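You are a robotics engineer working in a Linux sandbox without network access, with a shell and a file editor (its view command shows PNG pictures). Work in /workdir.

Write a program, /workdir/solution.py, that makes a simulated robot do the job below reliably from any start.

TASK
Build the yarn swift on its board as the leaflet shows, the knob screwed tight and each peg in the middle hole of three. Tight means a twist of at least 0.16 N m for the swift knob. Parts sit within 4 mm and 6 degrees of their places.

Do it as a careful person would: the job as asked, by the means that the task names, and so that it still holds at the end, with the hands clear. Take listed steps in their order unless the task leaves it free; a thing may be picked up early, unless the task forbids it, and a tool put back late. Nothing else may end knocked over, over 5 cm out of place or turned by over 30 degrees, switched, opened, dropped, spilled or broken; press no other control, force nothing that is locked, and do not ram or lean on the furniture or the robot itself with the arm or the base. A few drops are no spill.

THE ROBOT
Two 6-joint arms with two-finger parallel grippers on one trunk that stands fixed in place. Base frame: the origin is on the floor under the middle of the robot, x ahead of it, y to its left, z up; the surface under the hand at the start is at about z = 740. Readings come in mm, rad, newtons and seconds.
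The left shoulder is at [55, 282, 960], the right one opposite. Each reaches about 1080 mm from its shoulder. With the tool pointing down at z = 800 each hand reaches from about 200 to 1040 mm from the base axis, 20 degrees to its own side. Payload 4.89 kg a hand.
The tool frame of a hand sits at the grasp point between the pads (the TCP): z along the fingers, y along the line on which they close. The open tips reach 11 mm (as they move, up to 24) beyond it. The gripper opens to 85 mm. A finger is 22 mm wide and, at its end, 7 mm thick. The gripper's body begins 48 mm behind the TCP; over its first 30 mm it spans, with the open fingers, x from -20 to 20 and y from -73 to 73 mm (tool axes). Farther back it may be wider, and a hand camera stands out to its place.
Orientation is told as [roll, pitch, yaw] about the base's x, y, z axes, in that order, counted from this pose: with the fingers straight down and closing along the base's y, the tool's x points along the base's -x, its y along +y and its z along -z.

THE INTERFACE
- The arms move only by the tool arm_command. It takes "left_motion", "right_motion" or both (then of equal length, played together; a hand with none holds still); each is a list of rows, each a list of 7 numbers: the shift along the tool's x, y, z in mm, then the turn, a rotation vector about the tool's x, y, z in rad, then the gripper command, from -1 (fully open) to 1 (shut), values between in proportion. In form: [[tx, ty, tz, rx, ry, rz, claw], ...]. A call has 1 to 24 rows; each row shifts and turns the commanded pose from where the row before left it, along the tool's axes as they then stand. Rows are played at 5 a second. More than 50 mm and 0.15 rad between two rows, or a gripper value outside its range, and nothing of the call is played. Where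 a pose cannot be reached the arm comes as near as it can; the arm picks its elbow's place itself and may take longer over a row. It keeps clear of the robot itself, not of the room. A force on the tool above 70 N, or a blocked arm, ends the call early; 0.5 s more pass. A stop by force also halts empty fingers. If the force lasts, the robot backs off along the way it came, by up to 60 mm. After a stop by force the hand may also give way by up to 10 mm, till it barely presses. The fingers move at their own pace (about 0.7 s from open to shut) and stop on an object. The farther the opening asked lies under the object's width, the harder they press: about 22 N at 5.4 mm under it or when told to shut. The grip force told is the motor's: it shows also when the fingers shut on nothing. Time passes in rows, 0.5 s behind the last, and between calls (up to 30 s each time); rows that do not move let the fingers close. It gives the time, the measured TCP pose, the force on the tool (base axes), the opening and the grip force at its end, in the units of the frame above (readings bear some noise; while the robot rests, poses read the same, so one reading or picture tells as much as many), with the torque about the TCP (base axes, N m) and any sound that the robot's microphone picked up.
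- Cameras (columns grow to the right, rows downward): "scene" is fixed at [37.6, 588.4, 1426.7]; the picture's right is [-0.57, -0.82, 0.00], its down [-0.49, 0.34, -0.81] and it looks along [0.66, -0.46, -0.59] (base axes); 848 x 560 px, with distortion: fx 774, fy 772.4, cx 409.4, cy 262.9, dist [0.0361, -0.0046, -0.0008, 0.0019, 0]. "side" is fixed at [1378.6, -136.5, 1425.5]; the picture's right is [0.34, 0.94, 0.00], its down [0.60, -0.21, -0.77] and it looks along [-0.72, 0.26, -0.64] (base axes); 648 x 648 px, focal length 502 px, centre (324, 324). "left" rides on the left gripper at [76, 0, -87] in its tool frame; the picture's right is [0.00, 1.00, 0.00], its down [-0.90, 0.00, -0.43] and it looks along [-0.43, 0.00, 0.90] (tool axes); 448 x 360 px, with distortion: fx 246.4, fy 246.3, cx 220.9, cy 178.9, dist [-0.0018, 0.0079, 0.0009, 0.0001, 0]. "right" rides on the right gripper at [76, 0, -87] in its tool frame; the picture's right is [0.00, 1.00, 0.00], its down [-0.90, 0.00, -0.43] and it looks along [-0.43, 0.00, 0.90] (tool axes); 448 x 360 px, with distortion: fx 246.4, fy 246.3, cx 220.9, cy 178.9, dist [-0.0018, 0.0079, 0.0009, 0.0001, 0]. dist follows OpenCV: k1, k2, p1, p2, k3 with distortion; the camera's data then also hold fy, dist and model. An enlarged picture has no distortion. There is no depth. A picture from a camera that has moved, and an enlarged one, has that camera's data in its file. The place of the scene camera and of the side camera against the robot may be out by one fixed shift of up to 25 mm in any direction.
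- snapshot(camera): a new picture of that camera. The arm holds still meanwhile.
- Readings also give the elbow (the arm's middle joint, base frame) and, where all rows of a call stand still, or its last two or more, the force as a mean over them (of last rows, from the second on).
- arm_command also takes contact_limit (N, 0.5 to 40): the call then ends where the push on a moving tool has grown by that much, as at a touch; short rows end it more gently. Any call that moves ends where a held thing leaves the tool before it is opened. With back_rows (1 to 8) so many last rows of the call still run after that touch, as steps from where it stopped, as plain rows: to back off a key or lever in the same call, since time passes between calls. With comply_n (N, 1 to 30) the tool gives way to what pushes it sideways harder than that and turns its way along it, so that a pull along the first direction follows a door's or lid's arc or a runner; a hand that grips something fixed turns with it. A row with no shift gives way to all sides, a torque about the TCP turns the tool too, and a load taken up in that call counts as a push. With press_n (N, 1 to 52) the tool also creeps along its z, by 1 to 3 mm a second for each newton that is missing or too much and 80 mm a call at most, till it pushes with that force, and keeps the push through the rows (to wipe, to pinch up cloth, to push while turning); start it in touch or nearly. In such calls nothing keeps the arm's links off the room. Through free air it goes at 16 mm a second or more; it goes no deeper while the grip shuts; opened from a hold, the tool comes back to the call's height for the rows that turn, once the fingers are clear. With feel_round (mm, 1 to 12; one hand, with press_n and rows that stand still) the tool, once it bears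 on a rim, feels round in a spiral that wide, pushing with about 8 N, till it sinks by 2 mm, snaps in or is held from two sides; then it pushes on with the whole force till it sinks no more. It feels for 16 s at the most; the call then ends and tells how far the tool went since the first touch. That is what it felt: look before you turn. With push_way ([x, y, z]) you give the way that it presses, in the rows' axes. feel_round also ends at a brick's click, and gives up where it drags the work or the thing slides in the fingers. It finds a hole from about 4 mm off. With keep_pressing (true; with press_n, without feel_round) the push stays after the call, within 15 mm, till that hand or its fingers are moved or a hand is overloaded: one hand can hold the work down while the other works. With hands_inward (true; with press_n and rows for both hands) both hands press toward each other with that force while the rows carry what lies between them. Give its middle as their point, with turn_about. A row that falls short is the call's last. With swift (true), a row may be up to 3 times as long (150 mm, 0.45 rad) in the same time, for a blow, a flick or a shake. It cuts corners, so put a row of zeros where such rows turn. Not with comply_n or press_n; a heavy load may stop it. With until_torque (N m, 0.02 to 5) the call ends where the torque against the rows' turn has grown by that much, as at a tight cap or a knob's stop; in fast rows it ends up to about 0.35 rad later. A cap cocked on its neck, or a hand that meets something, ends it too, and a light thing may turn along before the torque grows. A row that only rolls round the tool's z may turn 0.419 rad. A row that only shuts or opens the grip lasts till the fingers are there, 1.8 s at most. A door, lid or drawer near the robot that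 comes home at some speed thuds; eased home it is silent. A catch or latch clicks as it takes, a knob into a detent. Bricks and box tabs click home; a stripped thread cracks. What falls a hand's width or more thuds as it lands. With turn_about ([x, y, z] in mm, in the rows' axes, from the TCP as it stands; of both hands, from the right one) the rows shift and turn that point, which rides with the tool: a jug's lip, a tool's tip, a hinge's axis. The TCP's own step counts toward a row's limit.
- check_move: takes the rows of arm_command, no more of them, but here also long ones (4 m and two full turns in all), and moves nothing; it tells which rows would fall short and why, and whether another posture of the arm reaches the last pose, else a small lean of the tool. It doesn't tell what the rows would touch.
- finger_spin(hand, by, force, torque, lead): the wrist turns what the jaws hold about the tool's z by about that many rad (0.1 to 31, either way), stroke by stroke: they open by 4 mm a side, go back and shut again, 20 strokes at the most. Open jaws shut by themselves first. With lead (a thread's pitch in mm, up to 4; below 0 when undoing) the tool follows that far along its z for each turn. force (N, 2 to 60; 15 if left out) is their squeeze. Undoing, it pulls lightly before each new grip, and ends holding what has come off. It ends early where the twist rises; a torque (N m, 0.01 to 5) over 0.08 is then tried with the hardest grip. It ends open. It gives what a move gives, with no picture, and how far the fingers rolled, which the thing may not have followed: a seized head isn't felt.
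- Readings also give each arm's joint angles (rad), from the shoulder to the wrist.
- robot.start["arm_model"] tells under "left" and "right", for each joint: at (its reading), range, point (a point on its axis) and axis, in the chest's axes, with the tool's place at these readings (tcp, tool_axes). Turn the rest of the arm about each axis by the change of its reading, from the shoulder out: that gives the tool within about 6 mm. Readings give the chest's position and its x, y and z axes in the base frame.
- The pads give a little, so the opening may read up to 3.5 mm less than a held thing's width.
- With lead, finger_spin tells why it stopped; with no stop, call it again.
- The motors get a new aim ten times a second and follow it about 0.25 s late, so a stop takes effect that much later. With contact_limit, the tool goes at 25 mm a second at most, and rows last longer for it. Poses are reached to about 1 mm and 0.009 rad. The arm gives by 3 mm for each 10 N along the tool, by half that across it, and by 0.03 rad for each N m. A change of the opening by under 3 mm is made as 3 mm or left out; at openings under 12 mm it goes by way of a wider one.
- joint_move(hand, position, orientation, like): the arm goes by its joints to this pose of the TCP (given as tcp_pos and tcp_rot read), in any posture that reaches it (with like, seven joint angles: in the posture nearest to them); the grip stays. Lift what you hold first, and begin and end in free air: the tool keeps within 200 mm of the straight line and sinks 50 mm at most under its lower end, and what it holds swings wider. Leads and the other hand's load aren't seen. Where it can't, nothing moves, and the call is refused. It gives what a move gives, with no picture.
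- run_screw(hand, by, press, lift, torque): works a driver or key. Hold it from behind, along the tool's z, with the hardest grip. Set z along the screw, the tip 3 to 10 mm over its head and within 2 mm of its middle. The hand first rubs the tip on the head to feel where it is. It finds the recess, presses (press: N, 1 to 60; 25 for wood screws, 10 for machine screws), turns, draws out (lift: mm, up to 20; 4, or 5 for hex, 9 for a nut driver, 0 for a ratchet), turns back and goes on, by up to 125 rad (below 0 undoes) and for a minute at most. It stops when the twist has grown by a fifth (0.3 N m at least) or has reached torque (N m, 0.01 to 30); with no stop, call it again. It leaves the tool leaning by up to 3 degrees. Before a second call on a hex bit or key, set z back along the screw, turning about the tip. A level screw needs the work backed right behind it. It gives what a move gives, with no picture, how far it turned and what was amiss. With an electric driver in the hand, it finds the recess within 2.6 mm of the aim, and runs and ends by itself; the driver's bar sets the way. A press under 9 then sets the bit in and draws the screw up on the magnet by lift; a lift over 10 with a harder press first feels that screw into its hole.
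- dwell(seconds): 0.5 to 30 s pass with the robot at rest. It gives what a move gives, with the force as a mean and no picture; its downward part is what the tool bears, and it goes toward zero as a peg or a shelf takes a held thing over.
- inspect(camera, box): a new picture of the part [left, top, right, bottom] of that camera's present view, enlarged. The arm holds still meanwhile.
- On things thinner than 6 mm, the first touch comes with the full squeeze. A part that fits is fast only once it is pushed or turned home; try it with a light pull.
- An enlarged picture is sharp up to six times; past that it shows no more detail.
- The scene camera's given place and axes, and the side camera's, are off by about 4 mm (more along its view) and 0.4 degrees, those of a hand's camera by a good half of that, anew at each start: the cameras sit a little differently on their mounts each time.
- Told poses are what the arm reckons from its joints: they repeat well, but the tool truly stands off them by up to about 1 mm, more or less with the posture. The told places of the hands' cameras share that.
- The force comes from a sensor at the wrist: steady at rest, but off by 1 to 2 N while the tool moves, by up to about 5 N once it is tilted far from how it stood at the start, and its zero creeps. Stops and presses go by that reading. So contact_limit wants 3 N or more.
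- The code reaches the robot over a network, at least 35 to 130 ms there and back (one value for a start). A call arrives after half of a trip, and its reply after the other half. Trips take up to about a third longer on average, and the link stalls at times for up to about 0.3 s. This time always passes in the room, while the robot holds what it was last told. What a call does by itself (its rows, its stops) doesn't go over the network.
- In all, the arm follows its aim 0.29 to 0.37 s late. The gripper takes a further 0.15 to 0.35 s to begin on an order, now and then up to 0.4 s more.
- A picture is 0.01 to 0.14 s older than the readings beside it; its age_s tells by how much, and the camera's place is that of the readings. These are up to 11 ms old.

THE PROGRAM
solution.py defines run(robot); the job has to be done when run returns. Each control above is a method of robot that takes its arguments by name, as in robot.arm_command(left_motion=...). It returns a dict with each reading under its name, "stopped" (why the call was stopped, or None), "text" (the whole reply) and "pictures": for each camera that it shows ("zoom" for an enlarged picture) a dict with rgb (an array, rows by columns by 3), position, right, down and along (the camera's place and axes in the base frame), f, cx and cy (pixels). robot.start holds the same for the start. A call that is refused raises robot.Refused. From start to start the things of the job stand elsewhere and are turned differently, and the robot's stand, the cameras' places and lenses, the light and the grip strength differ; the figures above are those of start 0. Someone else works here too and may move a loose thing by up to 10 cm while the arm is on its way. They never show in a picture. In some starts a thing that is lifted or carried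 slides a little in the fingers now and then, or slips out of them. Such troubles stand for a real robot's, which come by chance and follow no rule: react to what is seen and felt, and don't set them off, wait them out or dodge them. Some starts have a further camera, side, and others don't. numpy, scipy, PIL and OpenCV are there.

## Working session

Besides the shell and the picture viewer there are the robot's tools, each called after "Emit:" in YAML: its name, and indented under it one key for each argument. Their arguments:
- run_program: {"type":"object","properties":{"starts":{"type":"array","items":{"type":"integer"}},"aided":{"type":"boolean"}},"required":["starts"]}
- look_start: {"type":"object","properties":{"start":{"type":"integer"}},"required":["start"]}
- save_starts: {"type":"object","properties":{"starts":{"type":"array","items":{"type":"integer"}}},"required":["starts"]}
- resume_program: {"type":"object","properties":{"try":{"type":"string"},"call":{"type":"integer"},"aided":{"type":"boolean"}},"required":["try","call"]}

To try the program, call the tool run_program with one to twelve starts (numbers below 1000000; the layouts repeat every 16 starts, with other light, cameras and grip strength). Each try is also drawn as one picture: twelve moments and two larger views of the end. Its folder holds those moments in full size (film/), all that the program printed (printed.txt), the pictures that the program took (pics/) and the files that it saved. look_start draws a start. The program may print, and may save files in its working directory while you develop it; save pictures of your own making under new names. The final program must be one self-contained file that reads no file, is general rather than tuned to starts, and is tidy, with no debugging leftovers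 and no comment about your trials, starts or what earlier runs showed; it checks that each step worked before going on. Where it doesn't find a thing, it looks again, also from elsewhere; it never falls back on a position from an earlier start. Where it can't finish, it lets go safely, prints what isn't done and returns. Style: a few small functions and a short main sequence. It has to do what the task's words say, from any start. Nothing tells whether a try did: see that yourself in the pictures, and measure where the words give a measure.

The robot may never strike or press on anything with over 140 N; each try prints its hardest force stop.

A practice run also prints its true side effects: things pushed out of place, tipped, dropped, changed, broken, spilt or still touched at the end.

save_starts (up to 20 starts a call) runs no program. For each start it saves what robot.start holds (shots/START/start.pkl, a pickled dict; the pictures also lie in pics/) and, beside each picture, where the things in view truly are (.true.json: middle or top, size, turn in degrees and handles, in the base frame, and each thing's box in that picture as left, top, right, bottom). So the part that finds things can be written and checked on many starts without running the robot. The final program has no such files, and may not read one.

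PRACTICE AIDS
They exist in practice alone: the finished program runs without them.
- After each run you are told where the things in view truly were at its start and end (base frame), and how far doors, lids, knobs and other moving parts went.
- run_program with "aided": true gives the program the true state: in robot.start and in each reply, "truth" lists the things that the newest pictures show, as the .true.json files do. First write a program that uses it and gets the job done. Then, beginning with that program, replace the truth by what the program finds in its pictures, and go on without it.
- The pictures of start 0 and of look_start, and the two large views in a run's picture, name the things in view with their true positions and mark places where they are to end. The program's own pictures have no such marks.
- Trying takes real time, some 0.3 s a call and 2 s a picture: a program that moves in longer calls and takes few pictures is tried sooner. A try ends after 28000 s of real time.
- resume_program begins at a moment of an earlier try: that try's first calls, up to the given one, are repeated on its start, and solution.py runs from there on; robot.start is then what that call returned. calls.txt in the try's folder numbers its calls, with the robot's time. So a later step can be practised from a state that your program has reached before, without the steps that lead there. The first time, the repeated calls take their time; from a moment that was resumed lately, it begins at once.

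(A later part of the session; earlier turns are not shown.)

```bash
cd /workdir && cat src/c_vision.py src/d_hand.py
```

```text
# ---------------------------------------------------------------- seeing

HUES = {'pale': (68, 24), 'dark': (34, 20), 'purple': (-58, 35), 'teal': (178, 25)}


def likeness(rgb, tint):
    """How much each colour looks like the tint, from 0 to 1, in light or in shade."""
    light = rgb.mean(-1)
    red, green, blue = np.moveaxis(np.log(rgb + 6), -1, 0)
    chroma = red - green + 1j * (green - blue)
    vivid = np.clip((abs(chroma) - 0.1) / 0.18, 0, 1)
    if tint == 'white':
        return light / 255 * (1 - vivid)
    if tint == 'black':
        return np.clip(1.2 - light / 130, 0, 1) * np.clip(1.6 - 2 * abs(chroma), 0, 1)
    hue, spread = HUES[tint]
    off_hue = (np.angle(chroma, deg=True) - hue + 180) % 360 - 180
    return vivid * np.exp(-(off_hue / spread) ** 2)


class View:
    """An undistorted picture with its camera's pose and the things known to stand in the way."""

    def __init__(self, picture, camera, screens=()):
        self.rgb = cv2.GaussianBlur(picture['rgb'].astype(np.float32), (0, 0), 0.8)
        self.focal, self.centre = picture['f'], np.array([picture['cx'], picture['cy']])
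        self.camera, self.eye, self.screens = camera, camera[:3, 3], list(screens)

    def pixels(self, points):
        local = carry(inverse(self.camera), points)
        return (self.centre + self.focal * local[..., :2] / np.maximum(local[..., 2:], 1)).astype(np.float32)

    def read(self, image, points):
        at = self.pixels(points)
        return cv2.remap(image, at[..., 0], at[..., 1], cv2.INTER_LINEAR, borderMode=cv2.BORDER_REPLICATE)

    def grain(self, points):
        """The size of a pixel at these points."""
        return (points - self.eye) @ self.camera[:3, 2] / self.focal

    def shows(self, points, shape=None):
        """Which of these points of a shape are in the picture and not behind another thing."""
        at = self.pixels(points)
        seen = ((at > 3) & (at < np.array(self.rgb.shape[1::-1]) - 4)).all(1)
        for solids, pose in self.screens:
            eye, local = carry(inverse(pose), self.eye), carry(inverse(pose), points)
            for solid in solids if solids is not shape else []:
                seen[seen] = ~solid.hides(eye, local[seen])
        return seen


def outline(solids, pose, eye, shows=None):
    """The shape's edges as seen from eye: points, ways off the material, tints, and weights.

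    The weights give small pieces and holes a fair say beside long edges.
    """
    eye = carry(inverse(pose), eye)
    tinted = [solid for solid in solids if solid.tint]
    points, outs = zip(*(solid.outline(eye) for solid in tinted))
    owner = np.repeat(np.arange(len(tinted)), [len(line) for line in points])
    points, outs = np.vstack(points), np.vstack(outs)
    keep = shows(carry(pose, points), solids) if shows else np.ones(len(points), bool)
    holes = np.array([solid.hollow for solid in tinted])[owner]
    for solid in solids:
        test = keep & np.array([other is not solid for other in tinted])[owner]
        seam = solid.touches(points[test]) & ~holes[test]
        keep[test] = ~seam & ~solid.hides(eye, points[test] + 0.3 * outs[test], -0.7)
    owner = owner[keep]
    weights = 1 / np.sqrt(np.bincount(owner)[owner] + 10)
    tints = np.array([solid.tint for solid in tinted])[owner]
    return carry(pose, points[keep]), outs[keep] @ pose[:3, :3].T, tints, weights


def edges(view, points, outs, tints, reach):
    """How far off each outline point the picture's edge lies, and how clear it is (0 to 1)."""
    grain = view.grain(points)
    step = np.maximum(grain * 0.7, reach / 14)
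    ticks = np.arange(-20, 21)
    colours = view.read(view.rgb, points[:, None] + (step[:, None] * ticks)[..., None] * outs[:, None])
    like = np.zeros(colours.shape[:2])
    for tint in set(tints):
        like[tints == tint] = likeness(colours[tints == tint], tint)
    jump = np.linalg.norm(colours[:, 5:-3] - colours[:, 3:-5], axis=2)
    contrast = np.linalg.norm(colours[:, 7:-1] - colours[:, 1:-7], axis=2) / (colours[:, 4:-4].mean(2) + 25)
    clear = np.tanh(contrast / 0.25) * np.sqrt(like[:, :-8] * (1 - 0.8 * like[:, 8:]))
    peak = (jump[:, 1:-1] >= jump[:, :-2]) & (jump[:, 1:-1] > jump[:, 2:])
    offset = step[:, None] * ticks[5:-5]
    near = np.exp(-(offset / np.maximum(reach, 2 * grain)[:, None]) ** 2)
    best = (peak * (clear * np.sqrt(jump))[:, 1:-1] * near).argmax(1)
    row = np.arange(len(points))
    before, top, after = (jump[row, best + n] for n in range(3))
    fine = np.clip((after - before) / (2 * np.maximum(2 * top - before - after, 1e-6)), -1, 1)
    return offset[row, best] + fine * step, clear[row, best + 1] * peak[row, best]


def fit(solids, pose, view, reach=5.0, slack=(5, 5, 5, 6, 6, 6), axes=np.eye(3)):
    """Pull the shape onto the picture's edges. Gives its pose and the share of its outline found.

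    slack is how far it may be from the pose given, along and about axes.
    """
    to_axes = np.kron(np.eye(2), axes.T)
    stiffness = to_axes.T / np.array([*slack[:3], *np.radians(slack[3:])]) ** 2 @ to_axes
    moved = np.zeros(6)
    for reach in np.geomspace(reach, 0.7, 7):
        points, outs, tints, weights = outline(solids, pose, view.eye, view.shows)
        if len(points) < 20:
            return pose, 0.0
        gap, clear = edges(view, points, outs, tints, reach)
        lever, grain = np.hstack([outs, np.cross(points - pose[:3, 3], outs)]), view.grain(points)
        noise, change = 0.2 * reach + 0.7 * grain, np.zeros(6)
        for width in (4, 2, 1, 1):
            trust = 2.5 * weights * clear / (1 + ((gap - lever @ change) / (width * noise)) ** 2) ** 2 / noise ** 2
            change = np.linalg.solve(lever.T * trust @ lever + stiffness, lever.T @ (trust * gap) - stiffness @ moved)
        moved += change
        pose = frame(Rotation.from_rotvec(change[3:]).as_matrix() @ pose[:3, :3], pose[:3, 3] + change[:3])
    found = np.clip(clear / 0.3, 0, 1) * (abs(gap - lever @ change) < 0.35 + grain)
    return pose, np.average(found, weights=weights)


def best_fit(solids, guesses, view, enough=0.93, **how):
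    best = None, -1.0
    for guess in guesses:
        best = max(best, fit(solids, guess, view, **how), key=lambda result: result[1])
        if best[1] >= enough:
            break
    return best


def search(solids, rests, ground, view):
    """Where the picture's colours suggest the shape, as (score, pose) pairs.

    rests are the poses in which it can lie on the origin; ground holds the points that it may lie on.
    """
    maps = {solid.tint: likeness(view.rgb, solid.tint) for solid in solids if solid.tint}
    inked = cv2.dilate(maps[solids[0].tint], np.ones((7, 7))) > 0.3
    ground = ground[view.shows(ground + rests[0][:3, 3])]
    ground = ground[inked[tuple(view.pixels(ground + rests[0][:3, 3]).astype(int).T[::-1])]]
    patch_size = max(120, 4 * solids[0].radius)
    patches, patch_of = np.unique(ground[:, :2] // patch_size, axis=0, return_inverse=True)
    results = []
    for patch, rest in itertools.product(range(len(patches)), rests):
        spots = ground[patch_of.ravel() == patch]
        middle = spots.mean(0)
        points, outs, tints, weights = outline(solids, shift(*middle) @ rest, view.eye)
        for count in (16, 110):
            picks = np.searchsorted(weights.cumsum(), (np.arange(count) + 0.5) / count * weights.sum())
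            score = np.zeros(len(spots))
            for tint in set(tints[picks]):
                pick = picks[tints[picks] == tint]
                probes = (spots - middle)[:, None] + points[pick]
                inner, outer = (view.read(maps[tint], probes + way * outs[pick]) for way in (-3.5, 3.5))
                score += (inner - outer).sum(1) / count
            order = np.argsort(-score)[:250]
            spots, score = spots[order], score[order]
        apart = np.flatnonzero(np.linalg.norm(spots - spots[0], axis=1) > 30)
        results += [(score[n], shift(*spots[n]) @ rest) for n in [0, *apart[:1]]]
    return results


# ---------------------------------------------------------------- the hands

OPEN = 85
WRIST_BALL = np.array([(x, y, -np.sqrt(46 ** 2 - x * x - y * y))
                       for x, y in itertools.product(range(-44, 45, 11), repeat=2) if np.hypot(x, y) < 46])


def camera_pose(picture):
    return frame(np.column_stack([picture[key] for key in ('right', 'down', 'along')]), picture['position'])


class Hand:
    """One arm with its gripper and camera. load is the kind of part it holds, at pose held in the tool."""

    def __init__(self, robot, name):
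        self.robot, self.name, self.side = robot, name, 1 if name == 'left' else -1
        self.shoulder = np.add(robot.start['chest position'], robot.start['arm_model'][name]['point'][0])
        self.home = shift(450, 420 * self.side, 1100) @ turn(Y, 180)
        self.lens = robot.start['pictures'][name]
        self.note(robot.start)
        self.mount = self.told_mount = inverse(self.pose) @ camera_pose(self.lens)
        self.opening, self.load, self.held = OPEN, None, None

    def note(self, reply):
        rotation = Rotation.from_euler('xyz', reply[f'{self.name}_tcp_rot']).as_matrix()
        self.pose = frame(rotation, reply[f'{self.name}_tcp_pos']) @ turn(Y, 180)
        self.width, self.twist = reply[f'{self.name}_gripper_width'], reply[f'{self.name}_moment'][2]

    def joints(self, position, pointing):
        """Where the three wrist joints stand, from the tool backward."""
        last = position - 242 * pointing
        dx, dy, _ = (last - self.shoulder).T
        heading = np.arctan2(dy, dx) + self.side * np.arcsin(134 / np.hypot(dx, dy))
        across = np.transpose([-np.sin(heading), np.cos(heading), 0 * heading])
        middle = last - 100 * unit(np.cross(pointing, across))
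        return last, middle, middle + self.side * 134 * across

    def strain(self, poses):
        """How awkward each of these tool poses is for the arm; infinite where it can't take it."""
        x, y, z, position = np.moveaxis(poses[:, :3], 2, 0)
        last, middle, first = self.joints(position, z)
        stretch = np.linalg.norm(first - self.shoulder, axis=1)
        roll = np.degrees(np.arccos((x * unit(middle - last)).sum(1).clip(-1, 1)))
        askew = abs((z * unit(middle - first)).sum(1))
        cost = (stretch / 300 + np.maximum(stretch - 795, 0) / 15 + (roll / 150) ** 2
                + angle(z, -Z) / 30 + 3 * abs(y[:, 2]))
        return np.where((stretch < 814.5) & (roll < 168) & (askew < 0.85), cost, np.inf)

    def posture(self, pose):
        """A tool pose as its place, the way it points and the roll of the last joint."""
        last, middle, _ = self.joints(pose[:3, 3], pose[:3, 2])
        x, y, _ = (middle - last) @ pose[:3, :3]
        return np.array([*pose[:3, 3], *pose[:3, 2], np.arctan2(-y, x)])

    def pose_in(self, posture):
        """The tool pose of a posture, drawn in toward the shoulder if it is out of reach."""
        position, z = posture[:3], unit(posture[3:6])
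        for _ in range(4):
            last, middle, first = self.joints(position, z)
            excess = max(np.linalg.norm(first - self.shoulder) - 815.5, 0)
            position = position - excess * unit((first - self.shoulder) * (1, 1, 0))
        x = carry(turn(z, np.degrees(posture[6])), unit(middle - last))
        return frame(np.column_stack([x, np.cross(z, x), z]), position)

    def line(self, start, end):
        """Tool poses from one posture to another."""
        span = np.linalg.norm((end - start) / (35, 35, 35, 0.12, 0.12, 0.12, 0.13))
        return [self.pose_in(posture) for posture in np.linspace(start, end, int(span) + 2)]

    def body(self, pose, opening):
        """Points of the gripper, the wrist and the forearm's end, with the tool at pose."""
        last, middle, first = self.joints(pose[:3, 3], pose[:3, 2])
        chain = [last + 60 * pose[:3, 2], last, middle, first, first + 200 * unit(self.shoulder - first)]
        centres = np.vstack([np.linspace(a, b, 4) for a, b in itertools.pairwise(chain)])
        return np.vstack([carry(pose, gripper(round(opening))[1]), *(centres[:, None] + WRIST_BALL)])

    def play(self, poses, stride=40, **guard):
        """Take the tool through these poses. Tells whether it was stopped on the way."""
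        rows, claw = [], 1 - 2 * self.opening / OPEN
        for start, end in itertools.pairwise([self.pose, *poses, poses[-1]]):
            step, spin = (inverse(start) @ end)[:3, 3], spin_of(inverse(start) @ end)
            count = int(max(np.linalg.norm(step) / stride, np.linalg.norm(spin) / 0.148)) + 1
            rows += [[*Rotation.from_rotvec(-spin * n / count).apply(step / count), *spin / count, claw]
                     for n in range(count)]
        for n in range(0, len(rows), 24):
            reply = self.robot.arm_command(**{f'{self.name}_motion': np.array(rows[n:n + 24]).tolist()}, **guard)
            self.note(reply)
            if reply['stopped']:
                return True
        return False

    def move(self, *poses, stride=40):
        if self.play(poses, stride) or distance(self.pose, poses[-1]) > 12:
            raise Trouble(f'the {self.name} hand was stopped on its way')

    def glide(self, goal):
        self.move(*self.line(self.posture(self.pose), self.posture(goal))[1:])

    def jaws(self, opening):
        self.opening = opening
        self.play([self.pose])

    def burden(self):
        """The shape and pose of what the hand holds, as a list of one or none."""
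        return [(self.load.solids, self.pose @ self.held)] if self.load else []

    def holding(self):
        self.play([self.pose])
        return self.load is not None and self.width > self.load.width / 3

    def look(self, points=None, screens=()):
        """A view through the hand's camera, enlarged to take in these points."""
        size = np.array(self.lens['rgb'].shape[1::-1])
        at = np.array([0 * size, size]) if points is None else View(self.lens, self.pose @ self.mount).pixels(points)
        low, high = np.clip([at.min(0) - 8, at.max(0) + 8], 0, size)
        half = size / 2 * max(*(high - low) / size, 1 / 6)
        middle = np.clip((low + high) / 2, half, size - half)
        box = np.rint([*middle - half, *middle + half]).astype(int).tolist()
        picture = self.robot.inspect(camera=self.name, box=box)['pictures']['zoom']
        self.pose = camera_pose(picture) @ inverse(self.told_mount)
        return View(picture, self.pose @ self.mount, [(gripper(round(self.width))[0], self.pose), *screens])

    def calibrate(self):
        """Correct the camera's place on the hand by where it sees the open pads. Tells if it saw them."""
        view = self.look(carry(self.pose, np.vstack([solid.corners for solid in PADS])))
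        view.screens = []
        guesses = [self.pose @ shift(*offset) for offset in itertools.product((-2, 2), (-2, 2), (-3, 0, 3))]
        pads, _ = best_fit(PADS, guesses, view, enough=0.97, reach=3, slack=(4, 4, 4, 0.2, 0.2, 0.2))
        pads, score = fit(PADS, pads, view, reach=1, slack=(3, 3, 3, 0.2, 0.2, 0.2))
        if score > 0.85:
            self.mount = inverse(pads) @ view.camera
        return score > 0.85
```

```bash
cd /workdir && cat src/e_bench.py
```

```text
# ---------------------------------------------------------------- the bench

WORK_AREA = shift(800, 0, 750)
VIEWPOINTS = [(x, y * s, z, yaw * s) for x, y, z, yaw in
              ((-175, 190, 440, 0), (-60, 260, 340, -70), (-110, 70, 300, 25)) for s in (1, -1)]
TABLE_EDGE = -255
MEETING_PLACE = shift(590, 0, 930)
KNOB_HOME = shift(z=67)
STAND_OFF = 45
HOVER = 14
DEPTHS = (13, 6, 3, 1)
LEANS = sorted({s * lean for s in (1, -1) for lean in (0, 5, 10, 15, 25, 35, 45, 65, 90, 115, 135, 140, 150)})


class Kind:
    """A sort of part. loose holds where they were seen, seats the places on the swift still to fill.

    entry is how far above its seat it first meets the swift. It is gripped across one of the widths
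    at one of the spots, and can lie tipped over by one of the tilts.
    """

    def __init__(self, name, solids, seats, entry, widths, spots, tilts=(0,)):
        self.name, self.solids, self.entry, self.spots = name, solids, entry, spots
        self.seats, self.filled, self.loose = seats, [], []
        self.widths, self.width, self.opening, self.tilts = widths, widths[0], widths[0] + 13, tilts
        self.points = np.vstack([solid.points[::3] for solid in solids])
        self.round = np.ptp(self.points[:, 0]) < 100
        rolls = [0] if self.round else sorted({s * tilt % 360 for tilt in tilts for s in (1, -1)})
        leans = [lean for lean in LEANS if abs(lean) < 50 + self.round * max(tilts)]
        choices = list(itertools.product(spots, rolls, leans, DEPTHS))
        self.grips = np.array([shift(*spot) @ turn(X, roll) @ turn(Y, 180 + lean)
                               @ shift(z=depth - tip_length(self.width)) for spot, roll, lean, depth in choices])
        self.weakness = [6 / (depth + 2) + spots.index(spot) / 4 for spot, _, _, depth in choices]

    def rests(self, step, tilts=()):
        """The poses in which it can lie on the origin, step degrees apart."""
        return [shift(z=-carry(turn(X, tilt), self.points)[:, 2].min()) @ turn(Z, yaw) @ turn(X, tilt)
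                for tilt in (*self.tilts, *tilts)
                for yaw in range(0, 360 if tilt % 180 else 1 if self.round else 180, step)]

    def stances(self, pose):
        """The poses in which it looks the same as in this one, and offers the jaws a level grip."""
        if self.round:
            pose = pose @ turn(Z, np.degrees(np.arctan2(pose[2, 1], pose[2, 0])))
        step = 4 if self.round and abs(pose[2, 2]) > 0.8 else 180
        return np.array([pose @ turn(Z, spin) for spin in range(0, 360, step)])

    def nearest_stance(self, pose, like):
        """The same place as pose, turned about the part's axis to be as near to like as it can."""
        if self.round:
            return frame((swing(like[:3, 2], pose[:3, 2]) @ like)[:3, :3], pose[:3, 3])
        return pose @ turn(Z, 0 if pose[:3, 0] @ like[:3, 0] > 0 else 180)


def parts_list():
    """The parts in the leaflet's order."""
    arm_spots = [(x, 0, 0) for x in (32, -32, 45, -45)]
    peg_seats = [turn(Z, yaw) @ shift(150, 0, 77.5) for yaw in (0, 90, -90, 180)]
    return [Kind('washer', WASHER, [shift(z=27)], 41, [40.3], [(0, 0, 0)]),
            Kind('pale arm', PALE_ARM, [shift(z=41) @ turn(Z, 90)], 31, [28, 18], arm_spots, (0, 90, 180)),
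            Kind('dark arm', DARK_ARM, [shift(z=41)], 22, [28, 18], arm_spots, (0, 90, 180)),
            Kind('knob', KNOB, [shift(z=75)], 4, [31.4], [(0, 0, 5)], (0, 66, 180)),
            Kind('peg', PEG, peg_seats, 16, [17.6], [(0, 0, 37)], (0, 89))]


class Bench:
    """What is known of the scene: the board, the swift as built so far, the loose parts and the hands."""

    def __init__(self, robot):
        self.hands = [Hand(robot, 'left'), Hand(robot, 'right')]
        self.kinds, self.built = parts_list(), list(BASE)
        self.board = self.swift = WORK_AREA
        self.viewpoints = itertools.cycle(VIEWPOINTS)

    def other(self, hand):
        return self.hands[hand is self.hands[0]]

    def screens(self):
        """What may hide a part from a camera."""
        return [(FIXTURES, self.board), (self.built, self.swift), *self.hands[0].burden(), *self.hands[1].burden()]

    def empty_seats(self):
        return [kind for kind in self.kinds for _ in kind.seats]

    def build_in(self, kind, pose):
        """Count the part at pose as a piece of the swift from now on."""
        seat = kind.seats.pop(0)
        kind.filled.append(seat)
        kind.loose = [other for other in kind.loose if distance(other, pose) > 20]
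        if not kind.round:
            self.swift = self.swift @ turn(Z, (heading_of(pose) - heading_of(self.swift @ seat) + 90) % 180 - 90)
        seat = KNOB_HOME if kind.solids is KNOB else seat
        self.built += [Solid(carry(seat, solid.corners), solid.tint, solid.hollow) for solid in kind.solids]

    def relief(self, *more, margin=2, but=None):
        loose = [(kind.solids, pose) for kind in self.kinds for pose in kind.loose if pose is not but]
        things = [(SLAB + FIXTURES + LEAFLET_ROOM, self.board), (self.built, self.swift), *loose, *more]
        return Relief(things, self.board[2, 3] - BOARD_THICKNESS, margin)

    def route(self, hand, goal):
        """The lowest way up, across and down to goal that keeps clear of everything."""
        def room(relief, pose):
            load = carry(pose @ hand.held, hand.load.points) if hand.load else np.empty((0, 3))
            return relief.headroom(np.vstack([hand.body(pose, max(hand.width, hand.opening)), load]))

        tight, wide = (self.relief(*self.other(hand).burden(), margin=margin) for margin in (2, 20))
        start, end = hand.posture(hand.pose), hand.posture(goal)
        for height in min(start[2], end[2]) + np.arange(0, 400, 20):
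            above = [np.array([*posture[:2], max(posture[2], height), *posture[3:]]) for posture in (start, end)]
            up, across, down = hand.line(start, above[0]), hand.line(*above), hand.line(end, above[1])
            if (all(room(wide, pose) > 15 for pose in across) and
                    all(room(tight, pose) > min(room(tight, leg[0]), 3) - 1 for leg in (up, down) for pose in leg)):
                return up[1:] + across + down[::-1]
        raise Trouble(f'there is no clear way for the {hand.name} hand')

    def travel(self, hand, goal):
        """Take one hand to goal, with the other out of its way unless it holds something."""
        other = self.other(hand)
        if not other.load and distance(other.pose, other.home) > 30:
            other.move(*self.route(other, other.home))
        hand.move(*self.route(hand, goal), stride=18 if hand.load else 40)

    def look_from(self, x, y, z, yaw):
        """Take the nearer hand, open, to this place over the board."""
        hand = self.hands[int(y < 0)]
        self.travel(hand, hand.pose_in(hand.posture(self.board @ shift(x, y, z) @ turn(Z, yaw) @ turn(Y, 170))))
        hand.jaws(OPEN)
        return hand

    def next_viewpoint(self):
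        return self.look_from(*next(self.viewpoints))

    def visit(self, pose):
        """Take a hand to where a part at pose lies close before its camera and across the picture."""
        pose = inverse(self.board) @ pose
        try:
            return self.look_from(*pose[:2, 3], 220, heading_of(pose) % 180 - 90)
        except Trouble:
            return self.next_viewpoint()


# ---------------------------------------------------------------- choosing a grip

Plan = collections.namedtuple('Plan', 'cost hand grip start goal')


def effort(hand, tools, kind):
    """The strain of gripping at each tool pose, with the way in and the way out."""
    ways = tools, tools @ shift(z=-STAND_OFF), shift(z=kind.entry + HOVER) @ tools
    return np.max([hand.strain(poses) for poses in ways], axis=0)


def holds(bench, kind, pose, choices):
    """For each (hand, grip number) that can hold a part at pose: its cost and the part's stance."""
    tight, wide = (bench.relief(margin=margin, but=pose) for margin in (2, 10))
    itself, cloud = Relief([(kind.solids, pose)], 0), gripper(round(kind.opening))[1]
    closing, backed = shift(z=tip_length(kind.width) - tip_length(kind.opening)), shift(z=-STAND_OFF)
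    stances, ways = kind.stances(pose), {}
    for hand, number in choices:
        tools, best = stances @ kind.grips[number], np.inf
        costs = effort(hand, tools, kind)
        for n in np.argsort(costs):
            if costs[n] >= best:
                break
            around = carry(tools[n] @ closing, cloud)
            if min(tight.headroom(around), itself.headroom(around[cloud[:, 2] < -45])) > 1.5:
                body = np.vstack([hand.body(tools[n] @ offset, kind.opening) for offset in (closing, backed)])
                cost = costs[n] + max(-wide.headroom(body), 0) / 15
                if cost < best and tight.headroom(body) > 1.5:
                    best, ways[hand, number] = cost, (cost, stances[n])
    return ways


def transfers(kind, here, there):
    """The plans that take a part from one place to another in a single grip."""
    return [Plan(here[way][0] + there[way][0] + kind.weakness[way[1]], way[0], kind.grips[way[1]],
                 here[way][1], there[way][1]) for way in here if way in there]


def free_places(bench, kind):
    """Poses on the board in which a part could be set down."""
    relief = bench.relief(margin=8)
    spots = [(-120, 0), (-180, 0), (-140, 150), (-140, -150), (40, 170), (40, -170)]
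    rests = kind.rests(45, tilts=[100] if kind.solids is KNOB else [])
    poses = [bench.board @ shift(*spot) @ rest for spot in spots for rest in rests]
    return [pose for pose in poses if relief.headroom(carry(pose, kind.points)) > -1]


def roll_of(grip):
    """How far round an arm a grip comes from: 0 from its top, 180 from its underside."""
    return abs(np.degrees(np.arctan2(grip[1, 2], -grip[2, 2])))


def choose(bench, kind):
    """The best plan, if any, to take a loose part to the next seat or to where it can be gripped better.

    The plan for an arm that has rolled over has no goal: it has to change hands first.
    """
    every = list(itertools.product(bench.hands, range(len(kind.grips))))
    sighted = [(hand, n) for hand, n in every
               if angle(kind.grips[n, :3, 2], -Z) < 50 and np.hypot(*(kind.grips[n] @ hand.mount)[:2, 3]) > 40]
    seat = holds(bench, kind, bench.swift @ kind.seats[0], sighted)
    plans = [plan for pose in kind.loose for plan in transfers(kind, holds(bench, kind, pose, seat), seat)]
    here = {} if plans else holds(bench, kind, kind.loose[0], every)
    if here and not kind.round and kind.loose[0][2, 2] < 0.7:
        plans = [plan._replace(goal=None) for plan in transfers(kind, here, here)
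                 if choose_meeting(bench, kind, plan.hand, plan.grip)[0].cost < np.inf]
    elif here:
        for place in free_places(bench, kind):
            there = transfers(kind, here, holds(bench, kind, place, here))
            onward = there and transfers(kind, holds(bench, kind, place, seat), seat)
            rest = min((plan.cost for plan in onward), default=30 + angle(place[:3, 2], Z))
            plans += [plan._replace(cost=plan.cost + rest) for plan in there]
    return min(plans, key=lambda plan: plan.cost, default=None)


def choose_meeting(bench, kind, giver, given):
    """How the other hand can take an arm over, a quarter turn nearer to its top, and where it is offered."""
    taker, across = bench.other(giver), MEETING_PLACE @ turn(Z, 90 * giver.side * np.sign(given[0, 3]))
    grips = [grip for grip in kind.grips[1::len(DEPTHS)]
             if abs(grip[0, 2]) < 0.01 and 70 < roll_of(given) - roll_of(grip) < 110]
    options, seats = [(Plan(np.inf, *[None] * 4), None)], kind.stances(bench.swift @ kind.seats[0])
    for pose, grip in itertools.product([across @ turn(X, roll) for roll in (45, 135, 225, 315)], grips):
        for stance in kind.stances(pose):
            if (stance @ grip)[1, 3] * taker.side > 40 and max((stance @ grip)[2, 2], (pose @ given)[2, 2]) < 0:
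                cost = effort(giver, pose @ given[None], kind) + effort(taker, stance @ grip[None], kind)
                goal = seats[effort(taker, seats @ grip, kind).argmin()] if roll_of(grip) < 45 else None
                options.append((Plan(cost[0], taker, grip, stance, goal), pose @ given))
    return min(options, key=lambda option: option[0].cost)


def choose_slide(bench, kind, pose):
    """The shift that takes a part to the most open spot that it can be slid to."""
    def overlap(step):
        return np.maximum((tight.under(points + step) - points)[:, 2] - 3, 0).mean()

    tight, wide = (bench.relief(margin=margin, but=pose) for margin in (0, 18))
    points, slides = carry(pose, kind.points), []
    core = points[np.linalg.norm(kind.points, axis=1) < 60]
    rolling = np.cross(pose[:3, 2], Z) * kind.round
    for way in (carry(turn(Z, heading), X) for heading in range(0, 360, 15)):
        for length in range(6, 61, 3):
            step = length * way
            middle = carry(inverse(bench.board), pose[:3, 3] + step)
            if overlap(step) > overlap(0) + 0.05 or middle[0] < TABLE_EDGE + 8 or abs(step @ rolling) > 12:
                break
            crowding = wide.under(core + step)[:, 2].mean() - tight.under(core + step)[:, 2].min()
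            slides.append((crowding + length / 100 + np.linalg.norm(middle - (-130, 0, 0)) / 80, step))
    if not slides:
        raise Trouble(f'the {kind.name} is hemmed in')
    return min(slides, key=lambda slide: slide[0])[1]


def choose_touch(bench, kind, pose, step):
    """The hand and tool pose that set the shut fingertips on a part, with room to slide it by step."""
    others = bench.relief(but=pose)
    spots = np.vstack([np.multiply(kind.spots[:2], share) for share in (1, 0.3, -0.6)])
    tops = Relief([(kind.solids, pose)], 0).under(carry(pose, spots))
    tools = np.array([shift(*top) @ turn(Z, yaw) @ turn(Y, 180 + lean) @ shift(z=-tip_length(0))
                      for top in tops for yaw in range(0, 360, 15) for lean in (0, 20, -20, 40, -40)])
    ways = [(cost, hand, tool) for hand in bench.hands
            for cost, tool in zip(effort(hand, tools, kind) + effort(hand, shift(*step) @ tools, kind), tools)]
    for cost, hand, tool in sorted(ways, key=lambda way: way[0]):
        if cost < np.inf and all(others.headroom(hand.body(end @ tool, 0)) > 0 for end in (shift(), shift(*step))):
            return hand, tool
    raise Trouble(f'the {kind.name} lies where no hand can get at it')
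```

```bash
cd /workdir && cat src/f_find.py
```

```text
# ---------------------------------------------------------------- finding things

SURE, LIKELY, POSSIBLE = 0.87, 0.7, 0.42
LOOSELY = dict(reach=10, slack=(8, 8, 25, 15, 15, 15))


def grid(xs, ys, step):
    return np.mgrid[slice(*xs, step), slice(*ys, step), 0:1].reshape(3, -1).T


def nudged(pose, *steps):
    """The pose itself, and then the same shifted by each step to all four sides."""
    return [pose] + [shift(*step * way) @ pose for step in steps for way in (X, Y, -X, -Y)]


def levelled(pose, height):
    return shift(*pose[:2, 3], height) @ turn(Z, heading_of(pose))


def calibrate(bench):
    """Measure where each camera sits on its hand; elsewhere, if the pads don't show from here."""
    for _ in VIEWPOINTS:
        if all(hand.mount is not hand.told_mount or hand.calibrate() for hand in bench.hands):
            return
        bench.next_viewpoint()
    raise Trouble('a camera does not show its pads')


def find_board(bench):
    """Find the base among the board's fixtures, from afar and then from close by."""
    shape, hand = BASE + FIXTURES, bench.next_viewpoint()
    view = hand.look()
    results = search(shape, [turn(Z, yaw) for yaw in range(-30, 31, 5)],
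                     carry(WORK_AREA, grid((-300, 300), (-350, 350), 4)), view)
    guesses = [pose for _, pose in sorted(results, key=lambda result: -result[0])[:6]]
    board, score = best_fit(shape, guesses, view, reach=12, slack=(15, 15, 10, 0.3, 0.3, 5))
    if score < 0.6:
        raise Trouble('the board is not seen')
    bench.board = bench.swift = levelled(board, board[2, 3])
    hand = bench.hands[int(board[1, 3] < 0)]
    bench.travel(hand, hand.pose_in(hand.posture(bench.board @ shift(-30, 0, 135) @ turn(Y, 180))))
    base, score = fit(shape, bench.board, hand.look(), reach=8, slack=(6, 6, 6, 0.3, 0.3, 0.3))
    if score < 0.6:
        raise Trouble('the base is not between its stops')
    bench.board = bench.swift = levelled(base, base[2, 3])


def sight_swift(bench, view, spread):
    """Bring the swift's pose up to date; its cross may have spun by spread either way."""
    level = levelled(bench.swift, bench.board[2, 3])
    guesses = [level @ turn(Z, yaw) for yaw in sorted(range(-spread, spread + 1, 3), key=abs)]
    pose, score = best_fit(bench.built, guesses, view, enough=0.8, reach=4, slack=(1, 1, 0.7, 0.7, 0.7, 3))
    if score < 0.55:
        raise Trouble('the swift does not look as it should')
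    bench.swift = pose


def sight(bench, hand, kind, pose):
    """Where a part that should be at pose truly is, seen from close by."""
    view = hand.look(carry(pose, kind.points), bench.screens())
    pose, score = best_fit(kind.solids, nudged(pose, 6), view, enough=0.8, reach=5, slack=(5, 5, 1, 2, 2, 3))
    if score < 0.55:
        raise Trouble(f'the {kind.name} is not where it should be')
    return pose


def look_alikes(pose, eye):
    """Poses of an arm that put its two ends in the same places of the picture as this one."""
    near, far = carry(pose, [-ARM_END, ARM_END]) - eye
    ends = [(near, far * ratio) for ratio in (1, 0.95, 1.05, 0.9, 1.11, 0.85, 1.18)]
    return [frame((swing(pose[:3, 0], b - a) @ pose)[:3, :3], eye + (a + b) * ARM_END[0] / np.linalg.norm(b - a))
            for a, b in ends]


def notch_shows(kind, pose, view):
    """How much an arm looks unlike plain wood where this pose has its notch open to the camera."""
    up, total = 1 if kind.solids is PALE_ARM else -1, 0
    for y, z, normal in [*((y, 9, Z) for y in (-10, -8.5, 8.5, 10)), (14, 5, Y), (-14, 5, -Y)]:
        line = carry(pose, [(x, y, z * up) for x in range(-24, 25, 2)])
        facing = pose[:3, :3] @ (normal * (1, 1, up)) @ unit(view.eye - line[12])
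        if facing > 0 and view.shows(line).all():
            colours = np.log(view.read(view.rgb, line[None])[0] + 6)
            odd = [abs(colours[5:20] - beside.mean(0)).mean(1).max() for beside in (colours[:4], colours[-4:])]
            total += facing * (min(*odd, 0.55) - 0.25)
    return total


def fit_round(kind, hints, view):
    """The pose and score of a round part near the hints; it may lie on something else."""
    flat = best_fit(kind.solids, hints, view, enough=0.97, reach=7, slack=(8, 8, 1, 5, 5, 5))
    if flat[1] > 0.95:
        return flat
    free = best_fit(kind.solids, [flat[0], *hints], view, enough=0.95, axes=view.camera[:3, :3], **LOOSELY)
    return free if free[1] > flat[1] + 0.05 else flat


def fit_arm(kind, hints, view):
    """The pose and score of an arm near the hints; it may have rolled over or lean on something."""
    def evidence(result):
        return (result[1] - 0.5) * outline(kind.solids, result[0], view.eye, view.shows)[3].sum()

    rolled = [shift(z=5 * (roll % 180 > 0)) @ hint @ turn(X, roll) for hint in hints[:4] for roll in (0, 90, 270)]
    best = max((fit(kind.solids, guess, view, reach=7, slack=(8, 8, 1, 1, 1, 5)) for guess in rolled), key=evidence)
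    wood = view.read(view.rgb, carry(best[0], np.linspace(-ARM_END, ARM_END, 30)[None]))
    if kind.solids[0].tint != max('pale', 'dark', key=lambda tint: likeness(wood, tint).mean()):
        return best[0], 0.0
    for stage in range(3):
        pose, score = best
        if score > 0.92 and abs(pose[2, 2]) > 0.9 or not shows_enough(kind, pose, view):
            break
        guesses = [pose @ shift(x) for x in (-40, -20, 20, 40)] if stage == 1 else look_alikes(pose, view.eye)
        free = max((fit(kind.solids, guess @ turn(X, roll), view, axes=view.camera[:3, :3], **LOOSELY)
                    for guess in guesses for roll in (0, 90, 180, 270)), key=evidence)
        best = free if evidence(free) > 1.1 * evidence(best) else best
    pose, score = best
    return max(pose, pose @ turn(X, 180), key=lambda pose: notch_shows(kind, pose, view) + 0.05 * pose[2, 2]), score


def shows_enough(kind, pose, view):
    seen, whole = (len(outline(kind.solids, pose, view.eye, shows)[0]) for shows in (view.shows, None))
    return seen > whole / 2 and (kind.round or view.shows(carry(pose, [ARM_END, -ARM_END]) + 9 * Z).all())


def examine(bench, hand, kind, hints):
    """A part's pose from an enlarged picture, and a score for how far that can be trusted."""
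    view = hand.look(np.vstack([carry(pose, kind.points) for pose in hints]), bench.screens())
    pose, score = (fit_round if kind.round else fit_arm)(kind, hints, view)
    clearance = carry(pose, kind.points)[:, 2].min() - bench.board[2, 3] + BOARD_THICKNESS
    if any(angle(pose[:3, 3] - view.eye, (bench.swift @ seat)[:3, 3] - view.eye) < 1.5 for seat in kind.filled):
        return pose, 0.0
    return pose, score * (1 if -6 < clearance < 85 and shows_enough(kind, pose, view) else LIKELY)


def distinct(sightings, least):
    """The poses of the sightings that score this much, the best first and no part twice."""
    poses = []
    for pose, score in sorted(sightings, key=lambda sighting: -sighting[1]):
        if score > least and all(distance(pose, other) > 12 for other in poses):
            poses.append(pose)
    return poses


def spot(bench, hand, view, kind, sightings):
    """Add to the sightings the parts of this kind that the view seems to show."""
    relief = Relief([(SLAB + BASE[:1] + LEAFLET_ROOM[1:], bench.board)], bench.board[2, 3] - BOARD_THICKNESS, 0)
    ground = relief.under(carry(bench.board, grid((-340, 340), (-500, 500), 3)))
    rests = kind.rests(24) if kind.round else [rest for rest in kind.rests(3) if rest[2, 2] > 0.5]
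    results = search(kind.solids, rests, ground[ground[:, 2] < bench.board[2, 3] + 50], view)
    hints = [pose for score, pose in sorted(results, key=lambda result: -result[0]) if score > 0.15]
    if kind is bench.empty_seats()[0]:
        hints.insert(0, bench.swift @ kind.seats[0])
    tried = distinct(sightings, SURE)
    for hint in hints:
        sure = len(distinct(sightings, SURE))
        if sure >= len(kind.seats) or len(tried) > sure + 3:
            break
        if all(distance(hint, pose) > 2 * kind.width for pose in tried):
            tried.append(hint)
            near = [pose for pose in hints if distance(hint, pose) < 2 * kind.width]
            sightings.append(examine(bench, hand, kind, near[:18]))


def survey(bench):
    """Look from one place after another, and closer where in doubt, till every loose part has been seen."""
    sightings, doubts, visited = {kind: [] for kind in bench.empty_seats()}, [], []

    def missing():
        return [kind for kind in sightings if len(distinct(sightings[kind], SURE)) < len(kind.seats)]

    for _ in range(2 * len(VIEWPOINTS)):
        visited += doubts[:1]
        hand = bench.visit(doubts[0]) if doubts else bench.next_viewpoint()
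        view = hand.look(None, bench.screens())
        if not bench.kinds[1].seats and not doubts:
            sight_swift(bench, view, 90)
            view.screens[1:] = bench.screens()
        for kind in missing():
            spot(bench, hand, view, kind, sightings[kind])
        if not missing():
            break
        doubts = [pose for kind in missing() for pose in distinct(sightings[kind], POSSIBLE)[:len(kind.seats)]
                  if all(distance(pose, other) > 30 for other in visited + distinct(sightings[kind], SURE))]
    for kind in sightings:
        kind.loose = distinct(sightings[kind], LIKELY)[:len(kind.seats)]
```

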